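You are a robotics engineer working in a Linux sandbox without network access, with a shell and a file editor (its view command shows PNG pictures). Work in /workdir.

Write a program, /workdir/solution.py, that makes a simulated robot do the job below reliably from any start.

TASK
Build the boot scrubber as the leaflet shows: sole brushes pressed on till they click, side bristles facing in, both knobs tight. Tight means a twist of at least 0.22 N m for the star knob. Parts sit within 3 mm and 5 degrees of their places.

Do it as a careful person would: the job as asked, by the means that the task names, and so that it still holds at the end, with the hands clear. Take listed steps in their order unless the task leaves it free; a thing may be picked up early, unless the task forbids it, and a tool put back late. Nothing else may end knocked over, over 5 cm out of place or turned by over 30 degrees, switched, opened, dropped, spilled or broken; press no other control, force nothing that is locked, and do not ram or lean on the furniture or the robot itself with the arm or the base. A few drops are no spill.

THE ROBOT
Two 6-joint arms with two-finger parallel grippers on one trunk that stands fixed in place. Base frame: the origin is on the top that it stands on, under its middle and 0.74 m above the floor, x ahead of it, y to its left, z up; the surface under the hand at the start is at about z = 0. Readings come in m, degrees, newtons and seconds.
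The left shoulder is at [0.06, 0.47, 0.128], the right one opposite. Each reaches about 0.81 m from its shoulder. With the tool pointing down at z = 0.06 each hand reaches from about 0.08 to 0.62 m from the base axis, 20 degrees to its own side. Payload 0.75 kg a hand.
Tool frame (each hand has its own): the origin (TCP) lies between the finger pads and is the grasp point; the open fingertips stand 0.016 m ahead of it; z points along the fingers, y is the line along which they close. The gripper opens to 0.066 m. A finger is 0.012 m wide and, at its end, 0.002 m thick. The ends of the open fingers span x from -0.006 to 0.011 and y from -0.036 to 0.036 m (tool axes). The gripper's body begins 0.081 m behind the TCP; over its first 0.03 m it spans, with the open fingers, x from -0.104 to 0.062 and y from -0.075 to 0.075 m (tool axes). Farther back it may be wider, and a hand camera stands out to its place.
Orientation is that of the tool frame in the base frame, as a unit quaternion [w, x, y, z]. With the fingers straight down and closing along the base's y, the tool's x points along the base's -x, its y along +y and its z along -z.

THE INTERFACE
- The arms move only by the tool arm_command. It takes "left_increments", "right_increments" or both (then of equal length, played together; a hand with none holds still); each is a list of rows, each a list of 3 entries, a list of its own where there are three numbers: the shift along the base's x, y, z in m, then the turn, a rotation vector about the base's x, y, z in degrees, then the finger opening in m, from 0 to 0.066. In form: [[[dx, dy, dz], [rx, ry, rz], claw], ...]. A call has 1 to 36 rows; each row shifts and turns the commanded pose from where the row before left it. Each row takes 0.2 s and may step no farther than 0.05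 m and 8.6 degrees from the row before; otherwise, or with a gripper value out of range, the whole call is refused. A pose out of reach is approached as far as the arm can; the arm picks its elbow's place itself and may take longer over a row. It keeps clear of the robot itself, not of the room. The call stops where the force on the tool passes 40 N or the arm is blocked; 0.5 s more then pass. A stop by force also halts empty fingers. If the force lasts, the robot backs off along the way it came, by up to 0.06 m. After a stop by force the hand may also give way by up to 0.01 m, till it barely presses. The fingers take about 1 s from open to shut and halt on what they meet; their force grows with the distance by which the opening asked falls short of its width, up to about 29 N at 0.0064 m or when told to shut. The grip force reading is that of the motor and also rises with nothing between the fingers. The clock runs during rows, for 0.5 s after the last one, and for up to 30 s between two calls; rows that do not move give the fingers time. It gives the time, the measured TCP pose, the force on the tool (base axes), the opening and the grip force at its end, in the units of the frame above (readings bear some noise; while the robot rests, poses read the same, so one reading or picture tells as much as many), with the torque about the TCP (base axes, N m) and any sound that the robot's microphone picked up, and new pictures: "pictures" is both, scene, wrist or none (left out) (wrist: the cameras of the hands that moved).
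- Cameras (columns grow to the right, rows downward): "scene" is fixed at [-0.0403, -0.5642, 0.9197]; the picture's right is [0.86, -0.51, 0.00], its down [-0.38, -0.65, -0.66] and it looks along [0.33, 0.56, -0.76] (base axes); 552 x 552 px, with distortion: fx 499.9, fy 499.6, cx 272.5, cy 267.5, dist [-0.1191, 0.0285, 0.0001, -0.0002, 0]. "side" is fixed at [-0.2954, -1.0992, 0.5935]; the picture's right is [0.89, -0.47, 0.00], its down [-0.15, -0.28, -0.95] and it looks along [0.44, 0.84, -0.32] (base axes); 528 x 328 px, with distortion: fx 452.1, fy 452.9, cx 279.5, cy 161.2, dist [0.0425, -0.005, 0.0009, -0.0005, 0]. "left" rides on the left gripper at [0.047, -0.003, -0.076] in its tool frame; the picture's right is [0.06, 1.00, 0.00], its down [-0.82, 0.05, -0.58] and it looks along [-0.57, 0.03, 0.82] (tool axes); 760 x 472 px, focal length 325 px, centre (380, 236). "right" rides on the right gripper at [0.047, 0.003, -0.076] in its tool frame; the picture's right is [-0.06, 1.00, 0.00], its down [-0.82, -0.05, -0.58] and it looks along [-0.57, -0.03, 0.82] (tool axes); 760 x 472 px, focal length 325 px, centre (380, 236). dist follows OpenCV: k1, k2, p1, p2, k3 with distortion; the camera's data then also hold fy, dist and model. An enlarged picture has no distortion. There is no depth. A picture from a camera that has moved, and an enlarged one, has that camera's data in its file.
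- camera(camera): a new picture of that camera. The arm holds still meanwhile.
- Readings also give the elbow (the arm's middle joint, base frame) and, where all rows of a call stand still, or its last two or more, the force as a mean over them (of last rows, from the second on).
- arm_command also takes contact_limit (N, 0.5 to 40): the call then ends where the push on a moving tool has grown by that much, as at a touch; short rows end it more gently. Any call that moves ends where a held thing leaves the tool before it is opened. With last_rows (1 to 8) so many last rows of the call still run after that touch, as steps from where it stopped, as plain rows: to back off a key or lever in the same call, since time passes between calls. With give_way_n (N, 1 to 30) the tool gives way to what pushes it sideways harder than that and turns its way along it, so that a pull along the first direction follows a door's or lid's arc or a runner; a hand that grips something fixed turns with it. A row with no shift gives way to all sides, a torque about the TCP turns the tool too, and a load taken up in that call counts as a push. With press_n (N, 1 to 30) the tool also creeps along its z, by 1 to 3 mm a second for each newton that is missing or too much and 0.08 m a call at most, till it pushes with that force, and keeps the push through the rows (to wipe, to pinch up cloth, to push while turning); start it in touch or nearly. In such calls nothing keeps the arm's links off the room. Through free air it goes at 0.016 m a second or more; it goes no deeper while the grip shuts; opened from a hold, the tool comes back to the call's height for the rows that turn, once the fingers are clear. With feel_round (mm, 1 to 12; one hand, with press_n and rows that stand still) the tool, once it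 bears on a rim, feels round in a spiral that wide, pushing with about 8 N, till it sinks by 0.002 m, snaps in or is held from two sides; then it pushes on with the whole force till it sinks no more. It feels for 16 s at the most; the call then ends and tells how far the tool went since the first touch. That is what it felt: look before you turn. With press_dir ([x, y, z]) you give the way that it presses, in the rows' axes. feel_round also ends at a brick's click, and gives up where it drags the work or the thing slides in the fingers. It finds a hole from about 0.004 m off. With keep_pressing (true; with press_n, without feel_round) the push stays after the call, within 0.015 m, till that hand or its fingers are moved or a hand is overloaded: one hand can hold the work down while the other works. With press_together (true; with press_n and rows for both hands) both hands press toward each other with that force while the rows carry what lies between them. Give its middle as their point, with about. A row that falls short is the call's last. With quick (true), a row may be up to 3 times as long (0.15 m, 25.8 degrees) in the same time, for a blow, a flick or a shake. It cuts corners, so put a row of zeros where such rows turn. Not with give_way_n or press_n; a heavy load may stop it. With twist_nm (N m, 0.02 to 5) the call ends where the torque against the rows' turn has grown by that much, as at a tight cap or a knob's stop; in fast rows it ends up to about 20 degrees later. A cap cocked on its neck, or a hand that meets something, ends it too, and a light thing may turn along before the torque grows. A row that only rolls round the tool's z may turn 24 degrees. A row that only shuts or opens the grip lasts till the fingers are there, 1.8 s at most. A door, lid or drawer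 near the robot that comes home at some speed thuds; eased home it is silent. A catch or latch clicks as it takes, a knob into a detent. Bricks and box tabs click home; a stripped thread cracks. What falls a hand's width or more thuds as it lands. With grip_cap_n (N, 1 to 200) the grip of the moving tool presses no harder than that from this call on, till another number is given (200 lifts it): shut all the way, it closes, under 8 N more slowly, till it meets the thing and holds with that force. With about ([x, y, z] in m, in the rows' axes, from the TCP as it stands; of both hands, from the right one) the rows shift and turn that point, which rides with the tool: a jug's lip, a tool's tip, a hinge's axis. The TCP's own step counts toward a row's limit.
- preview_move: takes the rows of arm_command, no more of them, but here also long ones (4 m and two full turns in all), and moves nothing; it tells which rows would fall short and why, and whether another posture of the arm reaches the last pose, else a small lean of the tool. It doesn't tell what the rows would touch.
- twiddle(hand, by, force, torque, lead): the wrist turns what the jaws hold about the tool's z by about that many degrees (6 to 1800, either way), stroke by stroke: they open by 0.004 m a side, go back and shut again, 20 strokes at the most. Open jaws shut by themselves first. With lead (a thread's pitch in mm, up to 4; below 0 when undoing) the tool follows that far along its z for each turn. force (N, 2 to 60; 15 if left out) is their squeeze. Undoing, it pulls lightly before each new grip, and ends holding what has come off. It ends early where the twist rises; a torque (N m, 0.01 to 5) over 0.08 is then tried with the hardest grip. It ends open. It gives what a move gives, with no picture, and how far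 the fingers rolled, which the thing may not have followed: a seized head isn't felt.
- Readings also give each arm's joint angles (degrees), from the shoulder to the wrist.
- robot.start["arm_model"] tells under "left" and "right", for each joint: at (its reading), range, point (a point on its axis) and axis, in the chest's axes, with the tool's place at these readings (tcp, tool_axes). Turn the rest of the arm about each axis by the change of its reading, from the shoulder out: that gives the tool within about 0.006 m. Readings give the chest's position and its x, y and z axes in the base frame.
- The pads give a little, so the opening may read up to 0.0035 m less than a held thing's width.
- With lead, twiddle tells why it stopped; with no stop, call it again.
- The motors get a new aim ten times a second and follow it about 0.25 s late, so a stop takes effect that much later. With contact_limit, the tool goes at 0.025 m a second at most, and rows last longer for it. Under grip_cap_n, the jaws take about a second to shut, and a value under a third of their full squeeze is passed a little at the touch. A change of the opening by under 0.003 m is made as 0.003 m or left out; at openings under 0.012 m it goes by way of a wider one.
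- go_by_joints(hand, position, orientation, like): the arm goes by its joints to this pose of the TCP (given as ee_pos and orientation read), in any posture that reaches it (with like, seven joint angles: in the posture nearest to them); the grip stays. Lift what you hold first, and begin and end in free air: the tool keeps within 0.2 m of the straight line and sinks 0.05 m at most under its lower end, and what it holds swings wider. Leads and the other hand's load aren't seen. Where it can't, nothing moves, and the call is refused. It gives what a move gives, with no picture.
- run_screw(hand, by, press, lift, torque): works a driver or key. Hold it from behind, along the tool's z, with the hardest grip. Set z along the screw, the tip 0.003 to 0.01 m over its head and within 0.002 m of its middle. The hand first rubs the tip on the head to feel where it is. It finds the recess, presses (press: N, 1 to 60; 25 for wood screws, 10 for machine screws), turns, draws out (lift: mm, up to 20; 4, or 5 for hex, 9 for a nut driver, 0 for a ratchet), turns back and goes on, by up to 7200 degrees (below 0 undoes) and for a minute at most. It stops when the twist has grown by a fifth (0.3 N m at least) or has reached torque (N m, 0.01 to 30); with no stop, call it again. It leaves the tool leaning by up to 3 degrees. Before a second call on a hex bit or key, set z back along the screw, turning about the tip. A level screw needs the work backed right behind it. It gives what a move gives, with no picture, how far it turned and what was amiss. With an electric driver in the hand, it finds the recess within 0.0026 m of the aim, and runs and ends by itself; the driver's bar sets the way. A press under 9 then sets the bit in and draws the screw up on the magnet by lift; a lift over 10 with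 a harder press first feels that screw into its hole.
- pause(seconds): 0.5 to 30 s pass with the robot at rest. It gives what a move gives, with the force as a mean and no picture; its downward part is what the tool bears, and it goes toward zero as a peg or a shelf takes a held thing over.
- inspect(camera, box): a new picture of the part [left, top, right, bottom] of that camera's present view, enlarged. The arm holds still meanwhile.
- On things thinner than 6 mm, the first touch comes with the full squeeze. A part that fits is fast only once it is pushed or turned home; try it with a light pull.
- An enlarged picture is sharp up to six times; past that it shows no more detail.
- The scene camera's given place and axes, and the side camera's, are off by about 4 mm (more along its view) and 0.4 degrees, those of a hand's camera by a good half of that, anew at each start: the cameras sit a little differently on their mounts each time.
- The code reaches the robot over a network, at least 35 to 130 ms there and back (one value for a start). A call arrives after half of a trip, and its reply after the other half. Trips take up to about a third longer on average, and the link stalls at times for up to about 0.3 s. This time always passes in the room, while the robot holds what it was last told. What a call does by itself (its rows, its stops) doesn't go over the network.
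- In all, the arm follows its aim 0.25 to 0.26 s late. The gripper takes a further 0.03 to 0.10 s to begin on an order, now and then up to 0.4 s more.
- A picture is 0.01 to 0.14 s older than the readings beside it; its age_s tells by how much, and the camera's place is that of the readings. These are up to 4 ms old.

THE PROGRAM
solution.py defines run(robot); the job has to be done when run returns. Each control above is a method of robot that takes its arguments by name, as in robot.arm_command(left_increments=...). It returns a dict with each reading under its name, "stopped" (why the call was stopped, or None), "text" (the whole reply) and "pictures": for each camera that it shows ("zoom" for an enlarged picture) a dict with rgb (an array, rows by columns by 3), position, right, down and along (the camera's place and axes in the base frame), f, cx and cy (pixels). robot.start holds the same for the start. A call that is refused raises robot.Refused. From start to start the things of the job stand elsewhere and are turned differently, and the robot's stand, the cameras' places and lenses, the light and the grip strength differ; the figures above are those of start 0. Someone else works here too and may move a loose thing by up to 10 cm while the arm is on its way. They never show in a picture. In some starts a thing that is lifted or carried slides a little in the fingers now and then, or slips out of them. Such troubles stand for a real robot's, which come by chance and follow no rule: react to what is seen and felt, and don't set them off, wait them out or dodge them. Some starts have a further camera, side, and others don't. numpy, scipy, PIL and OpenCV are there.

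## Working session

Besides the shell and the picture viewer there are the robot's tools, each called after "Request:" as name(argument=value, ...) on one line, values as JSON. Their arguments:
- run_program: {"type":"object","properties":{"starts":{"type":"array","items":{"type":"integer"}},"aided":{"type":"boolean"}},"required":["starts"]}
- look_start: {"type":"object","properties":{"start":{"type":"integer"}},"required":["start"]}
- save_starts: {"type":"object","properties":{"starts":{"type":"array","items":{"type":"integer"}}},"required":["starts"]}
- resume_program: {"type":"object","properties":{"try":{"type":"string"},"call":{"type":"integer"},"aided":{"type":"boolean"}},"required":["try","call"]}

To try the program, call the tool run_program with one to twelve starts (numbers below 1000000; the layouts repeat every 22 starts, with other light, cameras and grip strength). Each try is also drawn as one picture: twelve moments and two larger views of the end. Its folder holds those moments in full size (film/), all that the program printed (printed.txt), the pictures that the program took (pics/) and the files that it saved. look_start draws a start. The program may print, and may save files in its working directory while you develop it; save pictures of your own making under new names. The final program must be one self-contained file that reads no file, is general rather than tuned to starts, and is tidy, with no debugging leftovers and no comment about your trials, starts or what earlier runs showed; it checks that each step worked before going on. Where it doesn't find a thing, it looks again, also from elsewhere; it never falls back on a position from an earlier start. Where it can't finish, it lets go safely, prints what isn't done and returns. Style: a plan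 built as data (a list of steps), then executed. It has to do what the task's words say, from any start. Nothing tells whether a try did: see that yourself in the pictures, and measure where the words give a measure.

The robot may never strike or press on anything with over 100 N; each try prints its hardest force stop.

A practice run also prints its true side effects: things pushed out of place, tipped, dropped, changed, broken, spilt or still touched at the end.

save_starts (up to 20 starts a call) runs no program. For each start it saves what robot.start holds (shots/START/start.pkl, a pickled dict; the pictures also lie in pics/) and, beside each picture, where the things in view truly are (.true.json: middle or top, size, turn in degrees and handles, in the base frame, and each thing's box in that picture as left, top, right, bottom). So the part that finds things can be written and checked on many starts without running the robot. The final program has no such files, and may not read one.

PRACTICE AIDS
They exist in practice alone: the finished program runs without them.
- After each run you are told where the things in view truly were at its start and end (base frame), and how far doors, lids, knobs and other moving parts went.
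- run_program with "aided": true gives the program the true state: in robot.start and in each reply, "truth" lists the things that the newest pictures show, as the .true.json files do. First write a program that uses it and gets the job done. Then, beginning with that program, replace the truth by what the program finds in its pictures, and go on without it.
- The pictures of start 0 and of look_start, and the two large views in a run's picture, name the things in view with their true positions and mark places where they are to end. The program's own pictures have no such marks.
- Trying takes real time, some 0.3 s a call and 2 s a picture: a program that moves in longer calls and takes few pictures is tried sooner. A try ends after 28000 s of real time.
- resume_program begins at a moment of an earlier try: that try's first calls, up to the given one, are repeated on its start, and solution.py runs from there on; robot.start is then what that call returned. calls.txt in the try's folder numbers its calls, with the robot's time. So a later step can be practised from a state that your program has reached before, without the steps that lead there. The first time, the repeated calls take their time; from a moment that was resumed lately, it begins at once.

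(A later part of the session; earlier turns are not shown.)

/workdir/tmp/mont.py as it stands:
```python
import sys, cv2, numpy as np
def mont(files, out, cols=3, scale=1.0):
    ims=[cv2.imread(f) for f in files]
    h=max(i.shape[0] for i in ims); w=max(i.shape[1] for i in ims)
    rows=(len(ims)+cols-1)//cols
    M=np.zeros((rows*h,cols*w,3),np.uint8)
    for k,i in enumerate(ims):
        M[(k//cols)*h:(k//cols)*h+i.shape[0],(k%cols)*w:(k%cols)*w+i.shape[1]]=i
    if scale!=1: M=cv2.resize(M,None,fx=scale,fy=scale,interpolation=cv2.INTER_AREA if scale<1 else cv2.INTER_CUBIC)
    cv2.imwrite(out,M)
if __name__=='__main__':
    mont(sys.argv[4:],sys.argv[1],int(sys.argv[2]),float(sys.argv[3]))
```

```bash
cd /workdir; cat > tmp/lay.py <<'EOF'
import json,glob,sys
names=set()
for s in map(int,sys.argv[1:]):
    T={}
    for f in sorted(glob.glob(f'shots/{s}/pics/*.true.json')):
        for t in json.load(open(f))['things']:
            T[(t['name'],tuple(t['centre']))]=t
    print('--- start',s, 'side' if glob.glob(f'shots/{s}/pics/*side.png') else '')
    for k in sorted(T):
        t=T[k]
        if any(w in t['name'] for w in ('brush','knob','mud','frame','holder','stand','leaflet','board')):
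            print('  %-18s'%t['name'],t['centre'],'yaw',t['yaw'],'tilt',t['tilt'],t['foot_top_z'], t['size'] if s==0 else '')
        else: names.add(t['name'])
print(names)
EOF
python3 tmp/lay.py 0 1 2 3 4 5 6 7 8 9 10 11 12 13 14 15 16 17 18 19 20 21 22 23
```

```text
--- start 0 side
  black sole brush   [0.284, 0.353, 0.031] yaw -94.0 tilt 0 [0.008, 0.053] [0.034, 0.15, 0.045]
  black sole brush   [0.288, 0.417, 0.031] yaw -94.0 tilt 0 [0.008, 0.053] [0.034, 0.15, 0.045]
  blue side brush    [0.194, -0.197, 0.033] yaw 106.0 tilt 0 [0.008, 0.058] [0.054, 0.15, 0.05]
  blue side brush    [0.326, -0.104, 0.032] yaw -91.0 tilt 5 [0.0, 0.064] [0.054, 0.15, 0.05]
  mud bar            [0.443, 0.147, 0.038] yaw -89.0 tilt 0 [0.008, 0.068] [0.18, 0.005, 0.06]
  scrubber frame     [0.295, 0.108, 0.061] yaw -92.0 tilt 0 [0.0, 0.122] [0.26, 0.21, 0.122]
  sole brush board   [0.324, 0.35, 0.004] yaw -94.0 tilt 0 [0.0, 0.008] [0.17, 0.24, 0.008]
  star knob          [0.276, 0.293, 0.023] yaw -114.0 tilt 0 [0.008, 0.037] [0.04, 0.036, 0.029]
  star knob          [0.548, 0.401, 0.015] yaw 140.0 tilt 0 [0.0, 0.029] [0.04, 0.036, 0.029]
  yellow sole brush  [0.364, 0.505, 0.017] yaw 84.0 tilt 92 [-0.001, 0.035] [0.034, 0.15, 0.045]
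--- start 1 side
  black sole brush   [0.234, 0.342, 0.025] yaw -85.0 tilt 92 [0.007, 0.043] 
  black sole brush   [0.29, 0.43, 0.025] yaw -103.0 tilt 92 [0.007, 0.043] 
  blue side brush    [0.213, -0.187, 0.032] yaw 91.0 tilt 6 [0.0, 0.065] 
  blue side brush    [0.307, -0.105, 0.033] yaw -88.0 tilt 0 [0.008, 0.058] 
  cover board        [0.36, -0.348, 0.012] yaw -90.0 tilt 0 [0.0, 0.024] 
  mud bar            [0.477, 0.151, 0.038] yaw -85.0 tilt 0 [0.008, 0.068] 
  scrubber frame     [0.31, 0.108, 0.061] yaw -86.0 tilt 0 [0.0, 0.122] 
  star knob          [0.265, 0.513, 0.015] yaw 86.0 tilt 0 [0.0, 0.029] 
  star knob          [0.613, 0.391, 0.015] yaw -70.0 tilt 0 [0.0, 0.029] 
  yellow sole brush  [0.288, 0.285, 0.031] yaw -90.0 tilt 0 [0.008, 0.053] 
--- start 2 side
  black sole brush   [0.231, 0.363, 0.025] yaw 122.0 tilt 92 [0.007, 0.043] 
  black sole brush   [0.524, 0.44, 0.017] yaw 87.0 tilt 92 [-0.001, 0.035] 
  blue side brush    [0.186, -0.106, 0.033] yaw -83.0 tilt 0 [0.008, 0.058] 
  blue side brush    [0.197, -0.193, 0.033] yaw -83.0 tilt 0 [0.008, 0.058] 
  mud bar            [0.469, 0.143, 0.038] yaw -88.0 tilt 0 [0.008, 0.068] 
  scrubber frame     [0.318, 0.105, 0.061] yaw -92.0 tilt 0 [0.0, 0.122] 
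  sole brush board   [0.291, 0.34, 0.004] yaw -90.0 tilt 0 [0.0, 0.008] 
  star knob          [0.299, 0.507, 0.015] yaw -51.0 tilt 0 [0.0, 0.029] 
  star knob          [0.41, 0.301, 0.023] yaw -153.0 tilt 0 [0.008, 0.037] 
  yellow sole brush  [0.25, 0.276, 0.031] yaw -90.0 tilt 0 [0.008, 0.053] 
--- start 3 side
  black sole brush   [0.326, 0.371, 0.025] yaw -113.0 tilt 92 [0.007, 0.043] 
  black sole brush   [0.361, 0.497, 0.021] yaw 89.0 tilt 92 [-0.001, 0.043] 
  blue side brush    [0.338, -0.109, 0.033] yaw -78.0 tilt 0 [0.008, 0.058] 
  blue side brush    [0.356, -0.195, 0.033] yaw -78.0 tilt 0 [0.008, 0.058] 
  mud bar            [0.466, 0.134, 0.038] yaw -74.0 tilt 0 [0.008, 0.068] 
  scrubber frame     [0.279, 0.106, 0.061] yaw -88.0 tilt 0 [0.0, 0.122] 
  sole brush board   [0.359, 0.349, 0.004] yaw -92.0 tilt 0 [0.0, 0.008] 
  star knob          [0.474, 0.335, 0.023] yaw -16.0 tilt 0 [0.008, 0.037] 
  star knob          [0.506, 0.386, 0.016] yaw -92.0 tilt 65 [-0.007, 0.038] 
  yellow sole brush  [0.317, 0.287, 0.031] yaw -92.0 tilt 0 [0.008, 0.053] 
--- start 4 side
  black sole brush   [0.241, 0.366, 0.025] yaw -91.0 tilt 92 [0.007, 0.043] 
  black sole brush   [0.288, 0.501, 0.021] yaw 108.0 tilt 92 [-0.001, 0.043] 
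  blue side brush    [0.316, -0.1, 0.033] yaw -83.0 tilt 0 [0.008, 0.058] 
  blue side brush    [0.326, -0.187, 0.033] yaw -83.0 tilt 0 [0.008, 0.058] 
  mud bar            [0.441, 0.079, 0.038] yaw -83.0 tilt 0 [0.008, 0.068] 
  scrubber frame     [0.271, 0.124, 0.061] yaw -90.0 tilt 0 [0.0, 0.122] 
  sole brush board   [0.33, 0.355, 0.004] yaw -90.0 tilt 0 [0.0, 0.008] 
  star knob          [0.45, 0.496, 0.015] yaw -155.0 tilt 0 [0.0, 0.029] 
  star knob          [0.546, 0.396, 0.015] yaw 73.0 tilt 0 [0.0, 0.029] 
  yellow sole brush  [0.29, 0.291, 0.031] yaw -90.0 tilt 0 [0.008, 0.053] 
--- start 5 side
  black sole brush   [0.276, 0.447, 0.024] yaw 103.0 tilt 86 [0.0, 0.048] 
  black sole brush   [0.29, 0.355, 0.031] yaw -90.0 tilt 0 [0.008, 0.053] 
  blue side brush    [0.251, -0.189, 0.033] yaw -100.0 tilt 0 [0.008, 0.058] 
  blue side brush    [0.266, -0.102, 0.033] yaw -100.0 tilt 0 [0.008, 0.058] 
  mud bar            [0.478, 0.145, 0.038] yaw -93.0 tilt 0 [0.008, 0.068] 
  scrubber frame     [0.28, 0.112, 0.061] yaw -89.0 tilt 0 [0.0, 0.122] 
  sole brush board   [0.33, 0.355, 0.004] yaw -90.0 tilt 0 [0.0, 0.008] 
  star knob          [0.404, 0.413, 0.023] yaw 113.0 tilt 0 [0.008, 0.037] 
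  star knob          [0.499, 0.492, 0.015] yaw -62.0 tilt 0 [0.0, 0.029] 
  yellow sole brush  [0.29, 0.291, 0.031] yaw -90.0 tilt 0 [0.008, 0.053] 
--- start 6 side
  black sole brush   [0.249, 0.364, 0.031] yaw -93.0 tilt 0 [0.008, 0.053] 
  black sole brush   [0.294, 0.479, 0.022] yaw 87.0 tilt 93 [-0.001, 0.046] 
  blue side brush    [0.307, -0.187, 0.033] yaw -99.0 tilt 0 [0.008, 0.058] 
  blue side brush    [0.421, -0.107, 0.032] yaw 86.0 tilt 6 [0.0, 0.065] 
  mud bar            [0.483, 0.063, 0.038] yaw -93.0 tilt 0 [0.008, 0.068] 
  scrubber frame     [0.254, 0.112, 0.061] yaw -19.0 tilt 0 [0.0, 0.122] 
  sole brush board   [0.289, 0.362, 0.004] yaw -93.0 tilt 0 [0.0, 0.008] 
  star knob          [0.462, 0.216, 0.015] yaw 74.0 tilt 0 [0.0, 0.029] 
  star knob          [0.56, 0.38, 0.015] yaw -39.0 tilt 0 [0.0, 0.029] 
  yellow sole brush  [0.246, 0.3, 0.031] yaw -93.0 tilt 0 [0.008, 0.053] 
--- start 7 side
  black sole brush   [0.244, 0.386, 0.025] yaw 73.0 tilt 92 [0.007, 0.043] 
  black sole brush   [0.472, 0.492, 0.017] yaw 105.0 tilt 92 [-0.001, 0.035] 
  blue side brush    [0.232, -0.186, 0.033] yaw -111.0 tilt 0 [0.008, 0.058] 
  blue side brush    [0.292, -0.1, 0.033] yaw 58.0 tilt 0 [0.008, 0.058] 
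  mud bar            [0.433, 0.009, 0.038] yaw -79.0 tilt 0 [0.008, 0.068] 
  scrubber frame     [0.216, 0.093, 0.061] yaw 180.0 tilt 0 [0.0, 0.122] 
  sole brush board   [0.334, 0.346, 0.004] yaw -91.0 tilt 0 [0.0, 0.008] 
  star knob          [0.293, 0.285, 0.023] yaw -149.0 tilt 0 [0.008, 0.037] 
  star knob          [0.36, 0.347, 0.023] yaw -72.0 tilt 0 [0.008, 0.037] 
  yellow sole brush  [0.492, 0.344, 0.017] yaw 177.0 tilt 92 [-0.001, 0.035] 
--- start 8 side
  black sole brush   [0.289, 0.487, 0.021] yaw 118.0 tilt 89 [0.0, 0.043] 
  black sole brush   [0.332, 0.299, 0.025] yaw 104.0 tilt 92 [0.007, 0.043] 
  blue side brush    [0.309, -0.216, 0.032] yaw 87.0 tilt 6 [0.0, 0.065] 
  blue side brush    [0.407, -0.126, 0.033] yaw -91.0 tilt 0 [0.008, 0.058] 
  mud bar            [0.477, 0.044, 0.038] yaw -105.0 tilt 0 [0.008, 0.068] 
  scrubber frame     [0.302, 0.108, 0.061] yaw -89.0 tilt 0 [0.0, 0.122] 
  sole brush board   [0.33, 0.355, 0.004] yaw -90.0 tilt 0 [0.0, 0.008] 
  star knob          [0.412, 0.525, 0.015] yaw 75.0 tilt 0 [0.0, 0.029] 
  star knob          [0.477, 0.17, 0.015] yaw -102.0 tilt 0 [0.0, 0.029] 
  yellow sole brush  [0.471, 0.411, 0.021] yaw 0.0 tilt 102 [-0.001, 0.043] 
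--- start 9 side
  black sole brush   [0.29, 0.355, 0.031] yaw -90.0 tilt 0 [0.008, 0.053] 
  black sole brush   [0.338, 0.478, 0.022] yaw 64.0 tilt 92 [-0.001, 0.045] 
  blue side brush    [0.219, -0.198, 0.033] yaw 64.0 tilt 0 [0.008, 0.058] 
  blue side brush    [0.368, -0.08, 0.033] yaw -98.0 tilt 0 [0.008, 0.058] 
  cover board        [0.36, -0.348, 0.012] yaw -90.0 tilt 0 [0.0, 0.024] 
  mud bar            [0.452, 0.075, 0.038] yaw -60.0 tilt 0 [0.008, 0.068] 
  scrubber frame     [0.213, 0.099, 0.061] yaw -9.0 tilt 0 [0.0, 0.122] 
  sole brush board   [0.33, 0.355, 0.004] yaw -90.0 tilt 0 [0.0, 0.008] 
  star knob          [0.183, 0.489, 0.015] yaw 16.0 tilt 0 [0.0, 0.029] 
  star knob          [0.494, 0.307, 0.015] yaw 131.0 tilt 0 [0.0, 0.029] 
  yellow sole brush  [0.29, 0.291, 0.031] yaw -90.0 tilt 0 [0.008, 0.053] 
--- start 10 side
  black sole brush   [0.29, 0.355, 0.031] yaw -90.0 tilt 0 [0.008, 0.053] 
  black sole brush   [0.314, 0.48, 0.022] yaw 62.0 tilt 89 [0.0, 0.044] 
  blue side brush    [0.172, -0.158, 0.032] yaw 122.0 tilt 6 [0.0, 0.065] 
  blue side brush    [0.447, -0.144, 0.025] yaw -25.0 tilt 0 [0.0, 0.05] 
  cover board        [0.36, -0.348, 0.012] yaw -90.0 tilt 0 [0.0, 0.024] 
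  mud bar            [0.481, 0.074, 0.038] yaw -88.0 tilt 0 [0.008, 0.068] 
  scrubber frame     [0.276, 0.116, 0.061] yaw -93.0 tilt 0 [0.0, 0.122] 
  star knob          [0.421, 0.512, 0.015] yaw 67.0 tilt 0 [0.0, 0.029] 
  star knob          [0.502, 0.379, 0.015] yaw -153.0 tilt 180 [0.0, 0.029] 
  yellow sole brush  [0.29, 0.291, 0.031] yaw -90.0 tilt 0 [0.008, 0.053] 
--- start 11 side
  black sole brush   [0.256, 0.45, 0.025] yaw 152.0 tilt 92 [0.007, 0.043] 
  black sole brush   [0.487, 0.483, 0.024] yaw 50.0 tilt 97 [-0.001, 0.049] 
  blue side brush    [0.171, -0.175, 0.033] yaw 85.0 tilt 0 [0.008, 0.058] 
  blue side brush    [0.399, -0.145, 0.03] yaw 102.0 tilt 4 [-0.001, 0.06] 
  cover board        [0.36, -0.348, 0.012] yaw -90.0 tilt 0 [0.0, 0.024] 
  mud bar            [0.443, 0.099, 0.038] yaw -98.0 tilt 0 [0.008, 0.068] 
  scrubber frame     [0.278, 0.113, 0.061] yaw -96.0 tilt 0 [0.0, 0.122] 
  star knob          [0.447, 0.25, 0.015] yaw -168.0 tilt 0 [0.0, 0.029] 
  star knob          [0.456, 0.404, 0.023] yaw -173.0 tilt 0 [0.008, 0.037] 
  yellow sole brush  [0.3, 0.336, 0.025] yaw -86.0 tilt 92 [0.007, 0.043] 
--- start 12 side
  black sole brush   [0.297, 0.351, 0.025] yaw -172.0 tilt 92 [0.007, 0.043] 
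  black sole brush   [0.362, 0.503, 0.017] yaw 84.0 tilt 92 [-0.001, 0.035] 
  blue side brush    [0.296, -0.094, 0.033] yaw -87.0 tilt 0 [0.008, 0.058] 
  blue side brush    [0.3, -0.182, 0.033] yaw -87.0 tilt 0 [0.008, 0.058] 
  mud bar            [0.417, 0.074, 0.038] yaw -88.0 tilt 0 [0.008, 0.068] 
  scrubber frame     [0.213, 0.124, 0.061] yaw 4.0 tilt 0 [0.0, 0.122] 
  sole brush board   [0.295, 0.348, 0.004] yaw -87.0 tilt 0 [0.0, 0.008] 
  star knob          [0.417, 0.21, 0.015] yaw -43.0 tilt 0 [0.0, 0.029] 
  star knob          [0.512, 0.359, 0.015] yaw 170.0 tilt 0 [0.0, 0.029] 
  yellow sole brush  [0.181, 0.287, 0.025] yaw -88.0 tilt 92 [0.007, 0.043] 
--- start 13 side
  black sole brush   [0.28, 0.487, 0.017] yaw -63.0 tilt 92 [-0.001, 0.035] 
  black sole brush   [0.351, 0.328, 0.025] yaw 81.0 tilt 92 [0.007, 0.043] 
  blue side brush    [0.319, -0.196, 0.033] yaw -90.0 tilt 0 [0.008, 0.058] 
  blue side brush    [0.345, -0.088, 0.033] yaw -88.0 tilt 0 [0.008, 0.058] 
  mud bar            [0.441, 0.121, 0.038] yaw -87.0 tilt 0 [0.008, 0.068] 
  scrubber frame     [0.241, 0.103, 0.061] yaw -178.0 tilt 0 [0.0, 0.122] 
  sole brush board   [0.311, 0.328, 0.004] yaw -89.0 tilt 0 [0.0, 0.008] 
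  star knob          [0.397, 0.406, 0.023] yaw -7.0 tilt 0 [0.008, 0.037] 
  star knob          [0.512, 0.342, 0.015] yaw 9.0 tilt 0 [0.0, 0.029] 
  yellow sole brush  [0.272, 0.264, 0.031] yaw -89.0 tilt 0 [0.008, 0.053] 
--- start 14 side
  black sole brush   [0.298, 0.484, 0.023] yaw 94.0 tilt 97 [-0.001, 0.047] 
  black sole brush   [0.351, 0.389, 0.025] yaw 96.0 tilt 92 [0.007, 0.043] 
  blue side brush    [0.157, -0.129, 0.033] yaw 56.0 tilt 0 [0.008, 0.058] 
  blue side brush    [0.346, -0.205, 0.032] yaw 116.0 tilt 6 [-0.002, 0.066] 
  mud bar            [0.473, 0.095, 0.038] yaw -87.0 tilt 0 [0.008, 0.068] 
  scrubber frame     [0.324, 0.114, 0.061] yaw -90.0 tilt 0 [0.0, 0.122] 
  sole brush board   [0.322, 0.383, 0.004] yaw -78.0 tilt 0 [0.0, 0.008] 
  star knob          [0.471, 0.337, 0.015] yaw -58.0 tilt 0 [0.0, 0.029] 
  star knob          [0.483, 0.422, 0.015] yaw -1.0 tilt 0 [0.0, 0.029] 
  yellow sole brush  [0.295, 0.312, 0.031] yaw -78.0 tilt 0 [0.008, 0.053] 
--- start 15 side
  black sole brush   [0.255, 0.389, 0.031] yaw -87.0 tilt 0 [0.008, 0.053] 
  black sole brush   [0.288, 0.494, 0.017] yaw -113.0 tilt 92 [-0.001, 0.035] 
  blue side brush    [0.394, -0.09, 0.033] yaw -89.0 tilt 0 [0.008, 0.058] 
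  blue side brush    [0.395, -0.178, 0.033] yaw -89.0 tilt 0 [0.008, 0.058] 
  mud bar            [0.451, 0.108, 0.038] yaw -78.0 tilt 0 [0.008, 0.068] 
  scrubber frame     [0.269, 0.097, 0.061] yaw 0.0 tilt 0 [0.0, 0.122] 
  sole brush board   [0.299, 0.328, 0.004] yaw -87.0 tilt 0 [0.0, 0.008] 
  star knob          [0.199, 0.322, 0.023] yaw -144.0 tilt 0 [0.008, 0.037] 
  star knob          [0.49, 0.284, 0.015] yaw -69.0 tilt 0 [0.0, 0.029] 
  yellow sole brush  [0.513, 0.424, 0.017] yaw -31.0 tilt 92 [-0.001, 0.035] 
--- start 16 side
  black sole brush   [0.441, 0.375, 0.025] yaw -90.0 tilt 92 [0.007, 0.043] 
  black sole brush   [0.52, 0.489, 0.017] yaw -87.0 tilt 92 [-0.001, 0.035] 
  blue side brush    [0.141, -0.093, 0.032] yaw 77.0 tilt 6 [0.0, 0.065] 
  blue side brush    [0.332, -0.069, 0.033] yaw -91.0 tilt 0 [0.008, 0.058] 
  mud bar            [0.472, 0.053, 0.038] yaw -71.0 tilt 0 [0.008, 0.068] 
  scrubber frame     [0.273, 0.129, 0.061] yaw -178.0 tilt 0 [0.0, 0.122] 
  sole brush board   [0.331, 0.35, 0.004] yaw -91.0 tilt 0 [0.0, 0.008] 
  star knob          [0.427, 0.309, 0.023] yaw -113.0 tilt 0 [0.008, 0.037] 
  star knob          [0.493, 0.311, 0.015] yaw 169.0 tilt 0 [0.0, 0.029] 
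  yellow sole brush  [0.287, 0.358, 0.025] yaw -34.0 tilt 92 [0.007, 0.043] 
--- start 17 side
  black sole brush   [0.295, 0.41, 0.031] yaw -85.0 tilt 0 [0.008, 0.053] 
  black sole brush   [0.326, 0.334, 0.025] yaw 113.0 tilt 92 [0.007, 0.043] 
  blue side brush    [0.257, -0.203, 0.033] yaw -77.0 tilt 0 [0.008, 0.058] 
  blue side brush    [0.459, -0.119, 0.025] yaw 159.0 tilt 0 [0.0, 0.05] 
  cover board        [0.36, -0.348, 0.012] yaw -90.0 tilt 0 [0.0, 0.024] 
  mud bar            [0.448, 0.128, 0.038] yaw -90.0 tilt 0 [0.008, 0.068] 
  scrubber frame     [0.271, 0.109, 0.061] yaw 90.0 tilt 0 [0.0, 0.122] 
  star knob          [0.493, 0.287, 0.015] yaw 88.0 tilt 0 [0.0, 0.029] 
  star knob          [0.501, 0.429, 0.015] yaw 92.0 tilt 180 [0.0, 0.029] 
  yellow sole brush  [0.308, 0.511, 0.017] yaw 101.0 tilt 92 [-0.001, 0.035] 
--- start 18 side
  black sole brush   [0.179, 0.328, 0.025] yaw -91.0 tilt 92 [0.007, 0.043] 
  black sole brush   [0.39, 0.336, 0.025] yaw -171.0 tilt 92 [0.007, 0.043] 
  blue side brush    [0.184, -0.065, 0.033] yaw 90.0 tilt 0 [0.008, 0.058] 
  blue side brush    [0.467, -0.216, 0.025] yaw 90.0 tilt 0 [0.0, 0.05] 
  mud bar            [0.424, 0.012, 0.038] yaw -105.0 tilt 0 [0.008, 0.068] 
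  scrubber frame     [0.231, 0.118, 0.061] yaw -3.0 tilt 0 [0.0, 0.122] 
  sole brush board   [0.298, 0.341, 0.004] yaw -88.0 tilt 0 [0.0, 0.008] 
  star knob          [0.201, 0.492, 0.015] yaw -60.0 tilt 0 [0.0, 0.029] 
  star knob          [0.437, 0.491, 0.015] yaw -124.0 tilt 0 [0.0, 0.029] 
  yellow sole brush  [0.26, 0.276, 0.031] yaw -88.0 tilt 0 [0.008, 0.053] 
--- start 19 side
  black sole brush   [0.269, 0.446, 0.023] yaw 91.0 tilt 109 [-0.001, 0.048] 
  black sole brush   [0.29, 0.355, 0.031] yaw -90.0 tilt 0 [0.008, 0.053] 
  blue side brush    [0.204, -0.173, 0.033] yaw -59.0 tilt 0 [0.008, 0.058] 
  blue side brush    [0.408, -0.143, 0.025] yaw -19.0 tilt 0 [0.0, 0.05] 
  mud bar            [0.448, 0.097, 0.038] yaw -75.0 tilt 0 [0.008, 0.068] 
  scrubber frame     [0.26, 0.136, 0.061] yaw -178.0 tilt 0 [0.0, 0.122] 
  sole brush board   [0.33, 0.355, 0.004] yaw -90.0 tilt 0 [0.0, 0.008] 
  star knob          [0.468, 0.255, 0.015] yaw 77.0 tilt 0 [0.0, 0.029] 
  star knob          [0.538, 0.343, 0.015] yaw -55.0 tilt 0 [0.0, 0.029] 
  yellow sole brush  [0.518, 0.495, 0.017] yaw 96.0 tilt 92 [-0.001, 0.035] 
--- start 20 side
  black sole brush   [0.263, 0.355, 0.031] yaw -86.0 tilt 0 [0.008, 0.053] 
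  black sole brush   [0.278, 0.485, 0.021] yaw 94.0 tilt 93 [-0.001, 0.044] 
  blue side brush    [0.126, -0.196, 0.032] yaw -74.0 tilt 6 [-0.001, 0.066] 
  blue side brush    [0.295, -0.146, 0.033] yaw 154.0 tilt 0 [0.008, 0.058] 
  mud bar            [0.453, 0.068, 0.038] yaw -100.0 tilt 0 [0.008, 0.068] 
  scrubber frame     [0.292, 0.118, 0.061] yaw -90.0 tilt 0 [0.0, 0.122] 
  sole brush board   [0.303, 0.358, 0.004] yaw -86.0 tilt 0 [0.0, 0.008] 
  star knob          [0.465, 0.213, 0.015] yaw -1.0 tilt 0 [0.0, 0.029] 
  star knob          [0.471, 0.465, 0.015] yaw -83.0 tilt 180 [0.0, 0.029] 
  yellow sole brush  [0.268, 0.291, 0.031] yaw -86.0 tilt 0 [0.008, 0.053] 
--- start 21 side
  black sole brush   [0.29, 0.355, 0.031] yaw -90.0 tilt 0 [0.008, 0.053] 
  black sole brush   [0.302, 0.517, 0.017] yaw 106.0 tilt 92 [-0.001, 0.035] 
  blue side brush    [0.28, -0.076, 0.033] yaw -76.0 tilt 0 [0.008, 0.058] 
  blue side brush    [0.302, -0.162, 0.033] yaw -76.0 tilt 0 [0.008, 0.058] 
  mud bar            [0.444, 0.106, 0.038] yaw -92.0 tilt 0 [0.008, 0.068] 
  scrubber frame     [0.246, 0.139, 0.061] yaw -175.0 tilt 0 [0.0, 0.122] 
  sole brush board   [0.33, 0.355, 0.004] yaw -90.0 tilt 0 [0.0, 0.008] 
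  star knob          [0.488, 0.289, 0.015] yaw -147.0 tilt 0 [0.0, 0.029] 
  star knob          [0.523, 0.44, 0.015] yaw 54.0 tilt 0 [0.0, 0.029] 
  yellow sole brush  [0.442, 0.487, 0.022] yaw 108.0 tilt 92 [-0.001, 0.045] 
--- start 22 side
  black sole brush   [0.284, 0.353, 0.031] yaw -94.0 tilt 0 [0.008, 0.053] 
  black sole brush   [0.288, 0.417, 0.031] yaw -94.0 tilt 0 [0.008, 0.053] 
  blue side brush    [0.194, -0.197, 0.033] yaw 106.0 tilt 0 [0.008, 0.058] 
  blue side brush    [0.326, -0.104, 0.032] yaw -91.0 tilt 5 [0.0, 0.064] 
  mud bar            [0.443, 0.147, 0.038] yaw -89.0 tilt 0 [0.008, 0.068] 
  scrubber frame     [0.295, 0.108, 0.061] yaw -92.0 tilt 0 [0.0, 0.122] 
  sole brush board   [0.324, 0.35, 0.004] yaw -94.0 tilt 0 [0.0, 0.008] 
  star knob          [0.276, 0.293, 0.023] yaw -114.0 tilt 0 [0.008, 0.037] 
  star knob          [0.548, 0.401, 0.015] yaw 140.0 tilt 0 [0.0, 0.029] 
  yellow sole brush  [0.364, 0.505, 0.017] yaw 84.0 tilt 92 [-0.001, 0.035] 
--- start 23 side
  black sole brush   [0.234, 0.342, 0.025] yaw -85.0 tilt 92 [0.007, 0.043] 
  black sole brush   [0.29, 0.43, 0.025] yaw -103.0 tilt 92 [0.007, 0.043] 
  blue side brush    [0.213, -0.187, 0.032] yaw 91.0 tilt 6 [0.0, 0.065] 
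  blue side brush    [0.307, -0.105, 0.033] yaw -88.0 tilt 0 [0.008, 0.058] 
  mud bar            [0.477, 0.151, 0.038] yaw -85.0 tilt 0 [0.008, 0.068] 
  scrubber frame     [0.31, 0.108, 0.061] yaw -86.0 tilt 0 [0.0, 0.122] 
  sole brush board   [0.328, 0.349, 0.004] yaw -90.0 tilt 0 [0.0, 0.008] 
  star knob          [0.265, 0.513, 0.015] yaw 86.0 tilt 0 [0.0, 0.029] 
  star knob          [0.613, 0.391, 0.015] yaw -70.0 tilt 0 [0.0, 0.029] 
  yellow sole brush  [0.288, 0.285, 0.031] yaw -90.0 tilt 0 [0.008, 0.053] 
{'short tube', 'long tube', 'orange boot nozzle', 'blue filter cover', 'blower unit', 'yellow glove cap'}
```

```bash
cd /workdir; cat > solution.py <<'EOF'
import numpy as np, time
def run(robot):
    for box in [(270,85,500,315),(290,95,400,205),(390,130,500,240),(272,165,382,275),(360,205,470,315),(185,225,370,385),(105,170,275,320),(250,345,410,505),(270,215,360,295)]:
        t=time.time()
        r=robot.inspect(camera='scene',box=list(box))
        print(r['text']); print({k:(v if k!='rgb' else v.shape) for k,v in r['pictures']['zoom'].items()}, time.time()-t)
EOF
```

```text
(no output)
```

Request:
run_program(starts=[2])

```text
start 2: the program ran to its end; ended at 0 s after 9 calls; force stops 0; side effects: none; picture: runs/003_start2/film.png
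truly, at the start (base frame, m): scrubber frame middle [0.318, 0.105, 0.061], turned -92.0 degrees; mud bar middle [0.469, 0.143, 0.038], turned -88.0 degrees; blue side brush middle [0.186, -0.106, 0.033], turned -83.0 degrees; blue side brush middle [0.197, -0.193, 0.033], turned -83.0 degrees; black sole brush middle [0.524, 0.44, 0.017], turned 87.0 degrees; yellow sole brush middle [0.25, 0.276, 0.031], turned -90.0 degrees; black sole brush middle [0.231, 0.363, 0.025], turned 122.0 degrees; star knob middle [0.299, 0.507, 0.015], turned -51.0 degrees; star knob middle [0.41, 0.301, 0.023], turned -153.0 degrees; yellow glove cap middle [0.4, -0.385, 0.036], turned -90.0 degrees; blower unit middle [0.316, -0.6, 0.043], turned -90.0 degrees; blue filter cover middle [0.26, -0.348, 0.022], turned -90.0 degrees; orange boot nozzle middle [0.383, -0.311, 0.048], turned -90.0 degrees; short tube middle [0.475, -0.385, 0.052], turned -90.0 degrees; sole brush board middle [0.291, 0.34, 0.004], turned -90.0 degrees; long tube middle [0.475, -0.311, 0.082], turned -90.0 degrees
truly, at the end (base frame, m): scrubber frame middle [0.318, 0.105, 0.061], turned -92.0 degrees; mud bar middle [0.469, 0.143, 0.038], turned -88.0 degrees; blue side brush middle [0.186, -0.106, 0.033], turned -83.0 degrees; blue side brush middle [0.197, -0.193, 0.033], turned -83.0 degrees; black sole brush middle [0.524, 0.44, 0.017], turned 87.0 degrees; yellow sole brush middle [0.25, 0.276, 0.031], turned -90.0 degrees; black sole brush middle [0.231, 0.363, 0.025], turned 122.0 degrees; star knob middle [0.299, 0.507, 0.015], turned -51.0 degrees; star knob middle [0.41, 0.301, 0.023], turned -153.0 degrees; yellow glove cap middle [0.4, -0.385, 0.036], turned -90.0 degrees; blower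 unit middle [0.316, -0.6, 0.043], turned -90.0 degrees; blue filter cover middle [0.26, -0.348, 0.022], turned -90.0 degrees; orange boot nozzle middle [0.383, -0.311, 0.048], turned -90.0 degrees; short tube middle [0.475, -0.385, 0.052], turned -90.0 degrees; sole brush board middle [0.291, 0.34, 0.004], turned -90.0 degrees; long tube middle [0.475, -0.311, 0.082], turned -90.0 degrees
t': array([ 0.7068, -0.7074,  0.    ]), 'down': array([-0.446 , -0.4457, -0.7761]), 'along': array([ 0.549 ,  0.5486, -0.6306]), 'f': 3095.0, 'cx': -84.5, 'cy': 859.5, 'age_s': 0.079, 'rgb': (552, 552, 3)} 0.372974157333374
4.82 times; it has an f, cx and cy of its own
{'position': array([-0.3084, -0.5037,  0.8105]), 'right': array([ 0.7068, -0.7074,  0.    ]), 'down': array([-0.446 , -0.4457, -0.7761]), 'along': array([ 0.549 ,  0.5486, -0.6306]), 'f': 3040.9, 'cx': -569.8, 'cy': 681.8, 'age_s': 0.096, 'rgb': (552, 552, 3)} 0.34340786933898926
4.98 times; it has an f, cx and cy of its own
{'position': array([-0.3084, -0.5037,  0.8105]), 'right': array([ 0.7068, -0.7074,  0.    ]), 'down': array([-0.446 , -0.4457, -0.7761]), 'along': array([ 0.549 ,  0.5486, -0.6306]), 'f': 3138.7, 'cx': 2.7, 'cy': 514.2, 'age_s': 0.08, 'rgb': (552, 552, 3)} 0.35249924659729004
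4.91 times; it has an f, cx and cy of its own
{'position': array([-0.3084, -0.5037,  0.8105]), 'right': array([ 0.7068, -0.7074,  0.    ]), 'down': array([-0.446 , -0.4457, -0.7761]), 'along': array([ 0.549 ,  0.5486, -0.6306]), 'f': 3095.0, 'cx': -430.8, 'cy': 313.3, 'age_s': 0.097, 'rgb': (552, 552, 3)} 0.35135865211486816
2.96 times; it has an f, cx and cy of its own
{'position': array([-0.3084, -0.5037,  0.8105]), 'right': array([ 0.7068, -0.7074,  0.    ]), 'down': array([-0.446 , -0.4457, -0.7761]), 'along': array([ 0.549 ,  0.5486, -0.6306]), 'f': 1867.7, 'cx': 260.8, 'cy': 163.7, 'age_s': 0.08, 'rgb': (552, 552, 3)} 0.37381458282470703
3.21 times; it has an f, cx and cy of its own
{'position': array([-0.3084, -0.5037,  0.8105]), 'right': array([ 0.7068, -0.7074,  0.    ]), 'down': array([-0.446 , -0.4457, -0.7761]), 'along': array([ 0.549 ,  0.5486, -0.6306]), 'f': 2023.6, 'cx': 543.8, 'cy': 349.2, 'age_s': 0.097, 'rgb': (552, 552, 3)} 0.3684508800506592
3.34 times; it has an f, cx and cy of its own
{'position': array([-0.3084, -0.5037,  0.8105]), 'right': array([ 0.7068, -0.7074,  0.    ]), 'down': array([-0.446 , -0.4457, -0.7761]), 'along': array([ 0.549 ,  0.5486, -0.6306]), 'f': 2103.5, 'cx': 79.3, 'cy': -259.4, 'age_s': 0.081, 'rgb': (552, 552, 3)} 0.4043314456939697
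6.11 times; it has an f, cx and cy of its own
{'position': array([-0.3084, -0.5037,  0.8105]), 'right': array([ 0.7068, -0.7074,  0.    ]), 'down': array([-0.446 , -0.4457, -0.7761]), 'along': array([ 0.549 ,  0.5486, -0.6306]), 'f': 3852.4, 'cx': 15.3, 'cy': 352.8, 'age_s': 0.088, 'rgb': (552, 552, 3)} 0.3555316925048828
```

```bash
cd /workdir; ls -R runs/003_start2; cat runs/003_start2/calls.txt; P=runs/003_start2/pics; python3 tmp/mont.py tmp/m1.png 2 1.5 $(ls $P/*zoom.png | sed -n 2,5p);  python3 tmp/mont.py tmp/m2.png 2 1.5 $(ls $P/*zoom.png | sed -n 6,9p)
```

```text
runs/003_start2:
calls.txt
film
film.png
pics
printed.txt
solution.py

runs/003_start2/film:
00_0s.png
01_0s.png
02_0s.png
03_0s.png
04_0s.png
05_0s.png
06_0s.png
07_0s.png
08_0s.png
09_0s.png
10_0s.png
11_0s.png

runs/003_start2/pics:
000_left.json
000_left.png
000_right.json
000_right.png
000_scene.json
000_scene.png
000_side.json
000_side.png
001_zoom.json
001_zoom.png
002_zoom.json
002_zoom.png
003_zoom.json
003_zoom.png
004_zoom.json
004_zoom.png
005_zoom.json
005_zoom.png
006_zoom.json
006_zoom.png
007_zoom.json
007_zoom.png
008_zoom.json
008_zoom.png
009_zoom.json
009_zoom.png
1 0.1 s inspect
2 0.1 s inspect
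3 0.2 s inspect
4 0.2 s inspect
5 0.3 s inspect
6 0.3 s inspect
7 0.4 s inspect
8 0.4 s inspect
9 0.5 s inspect
```

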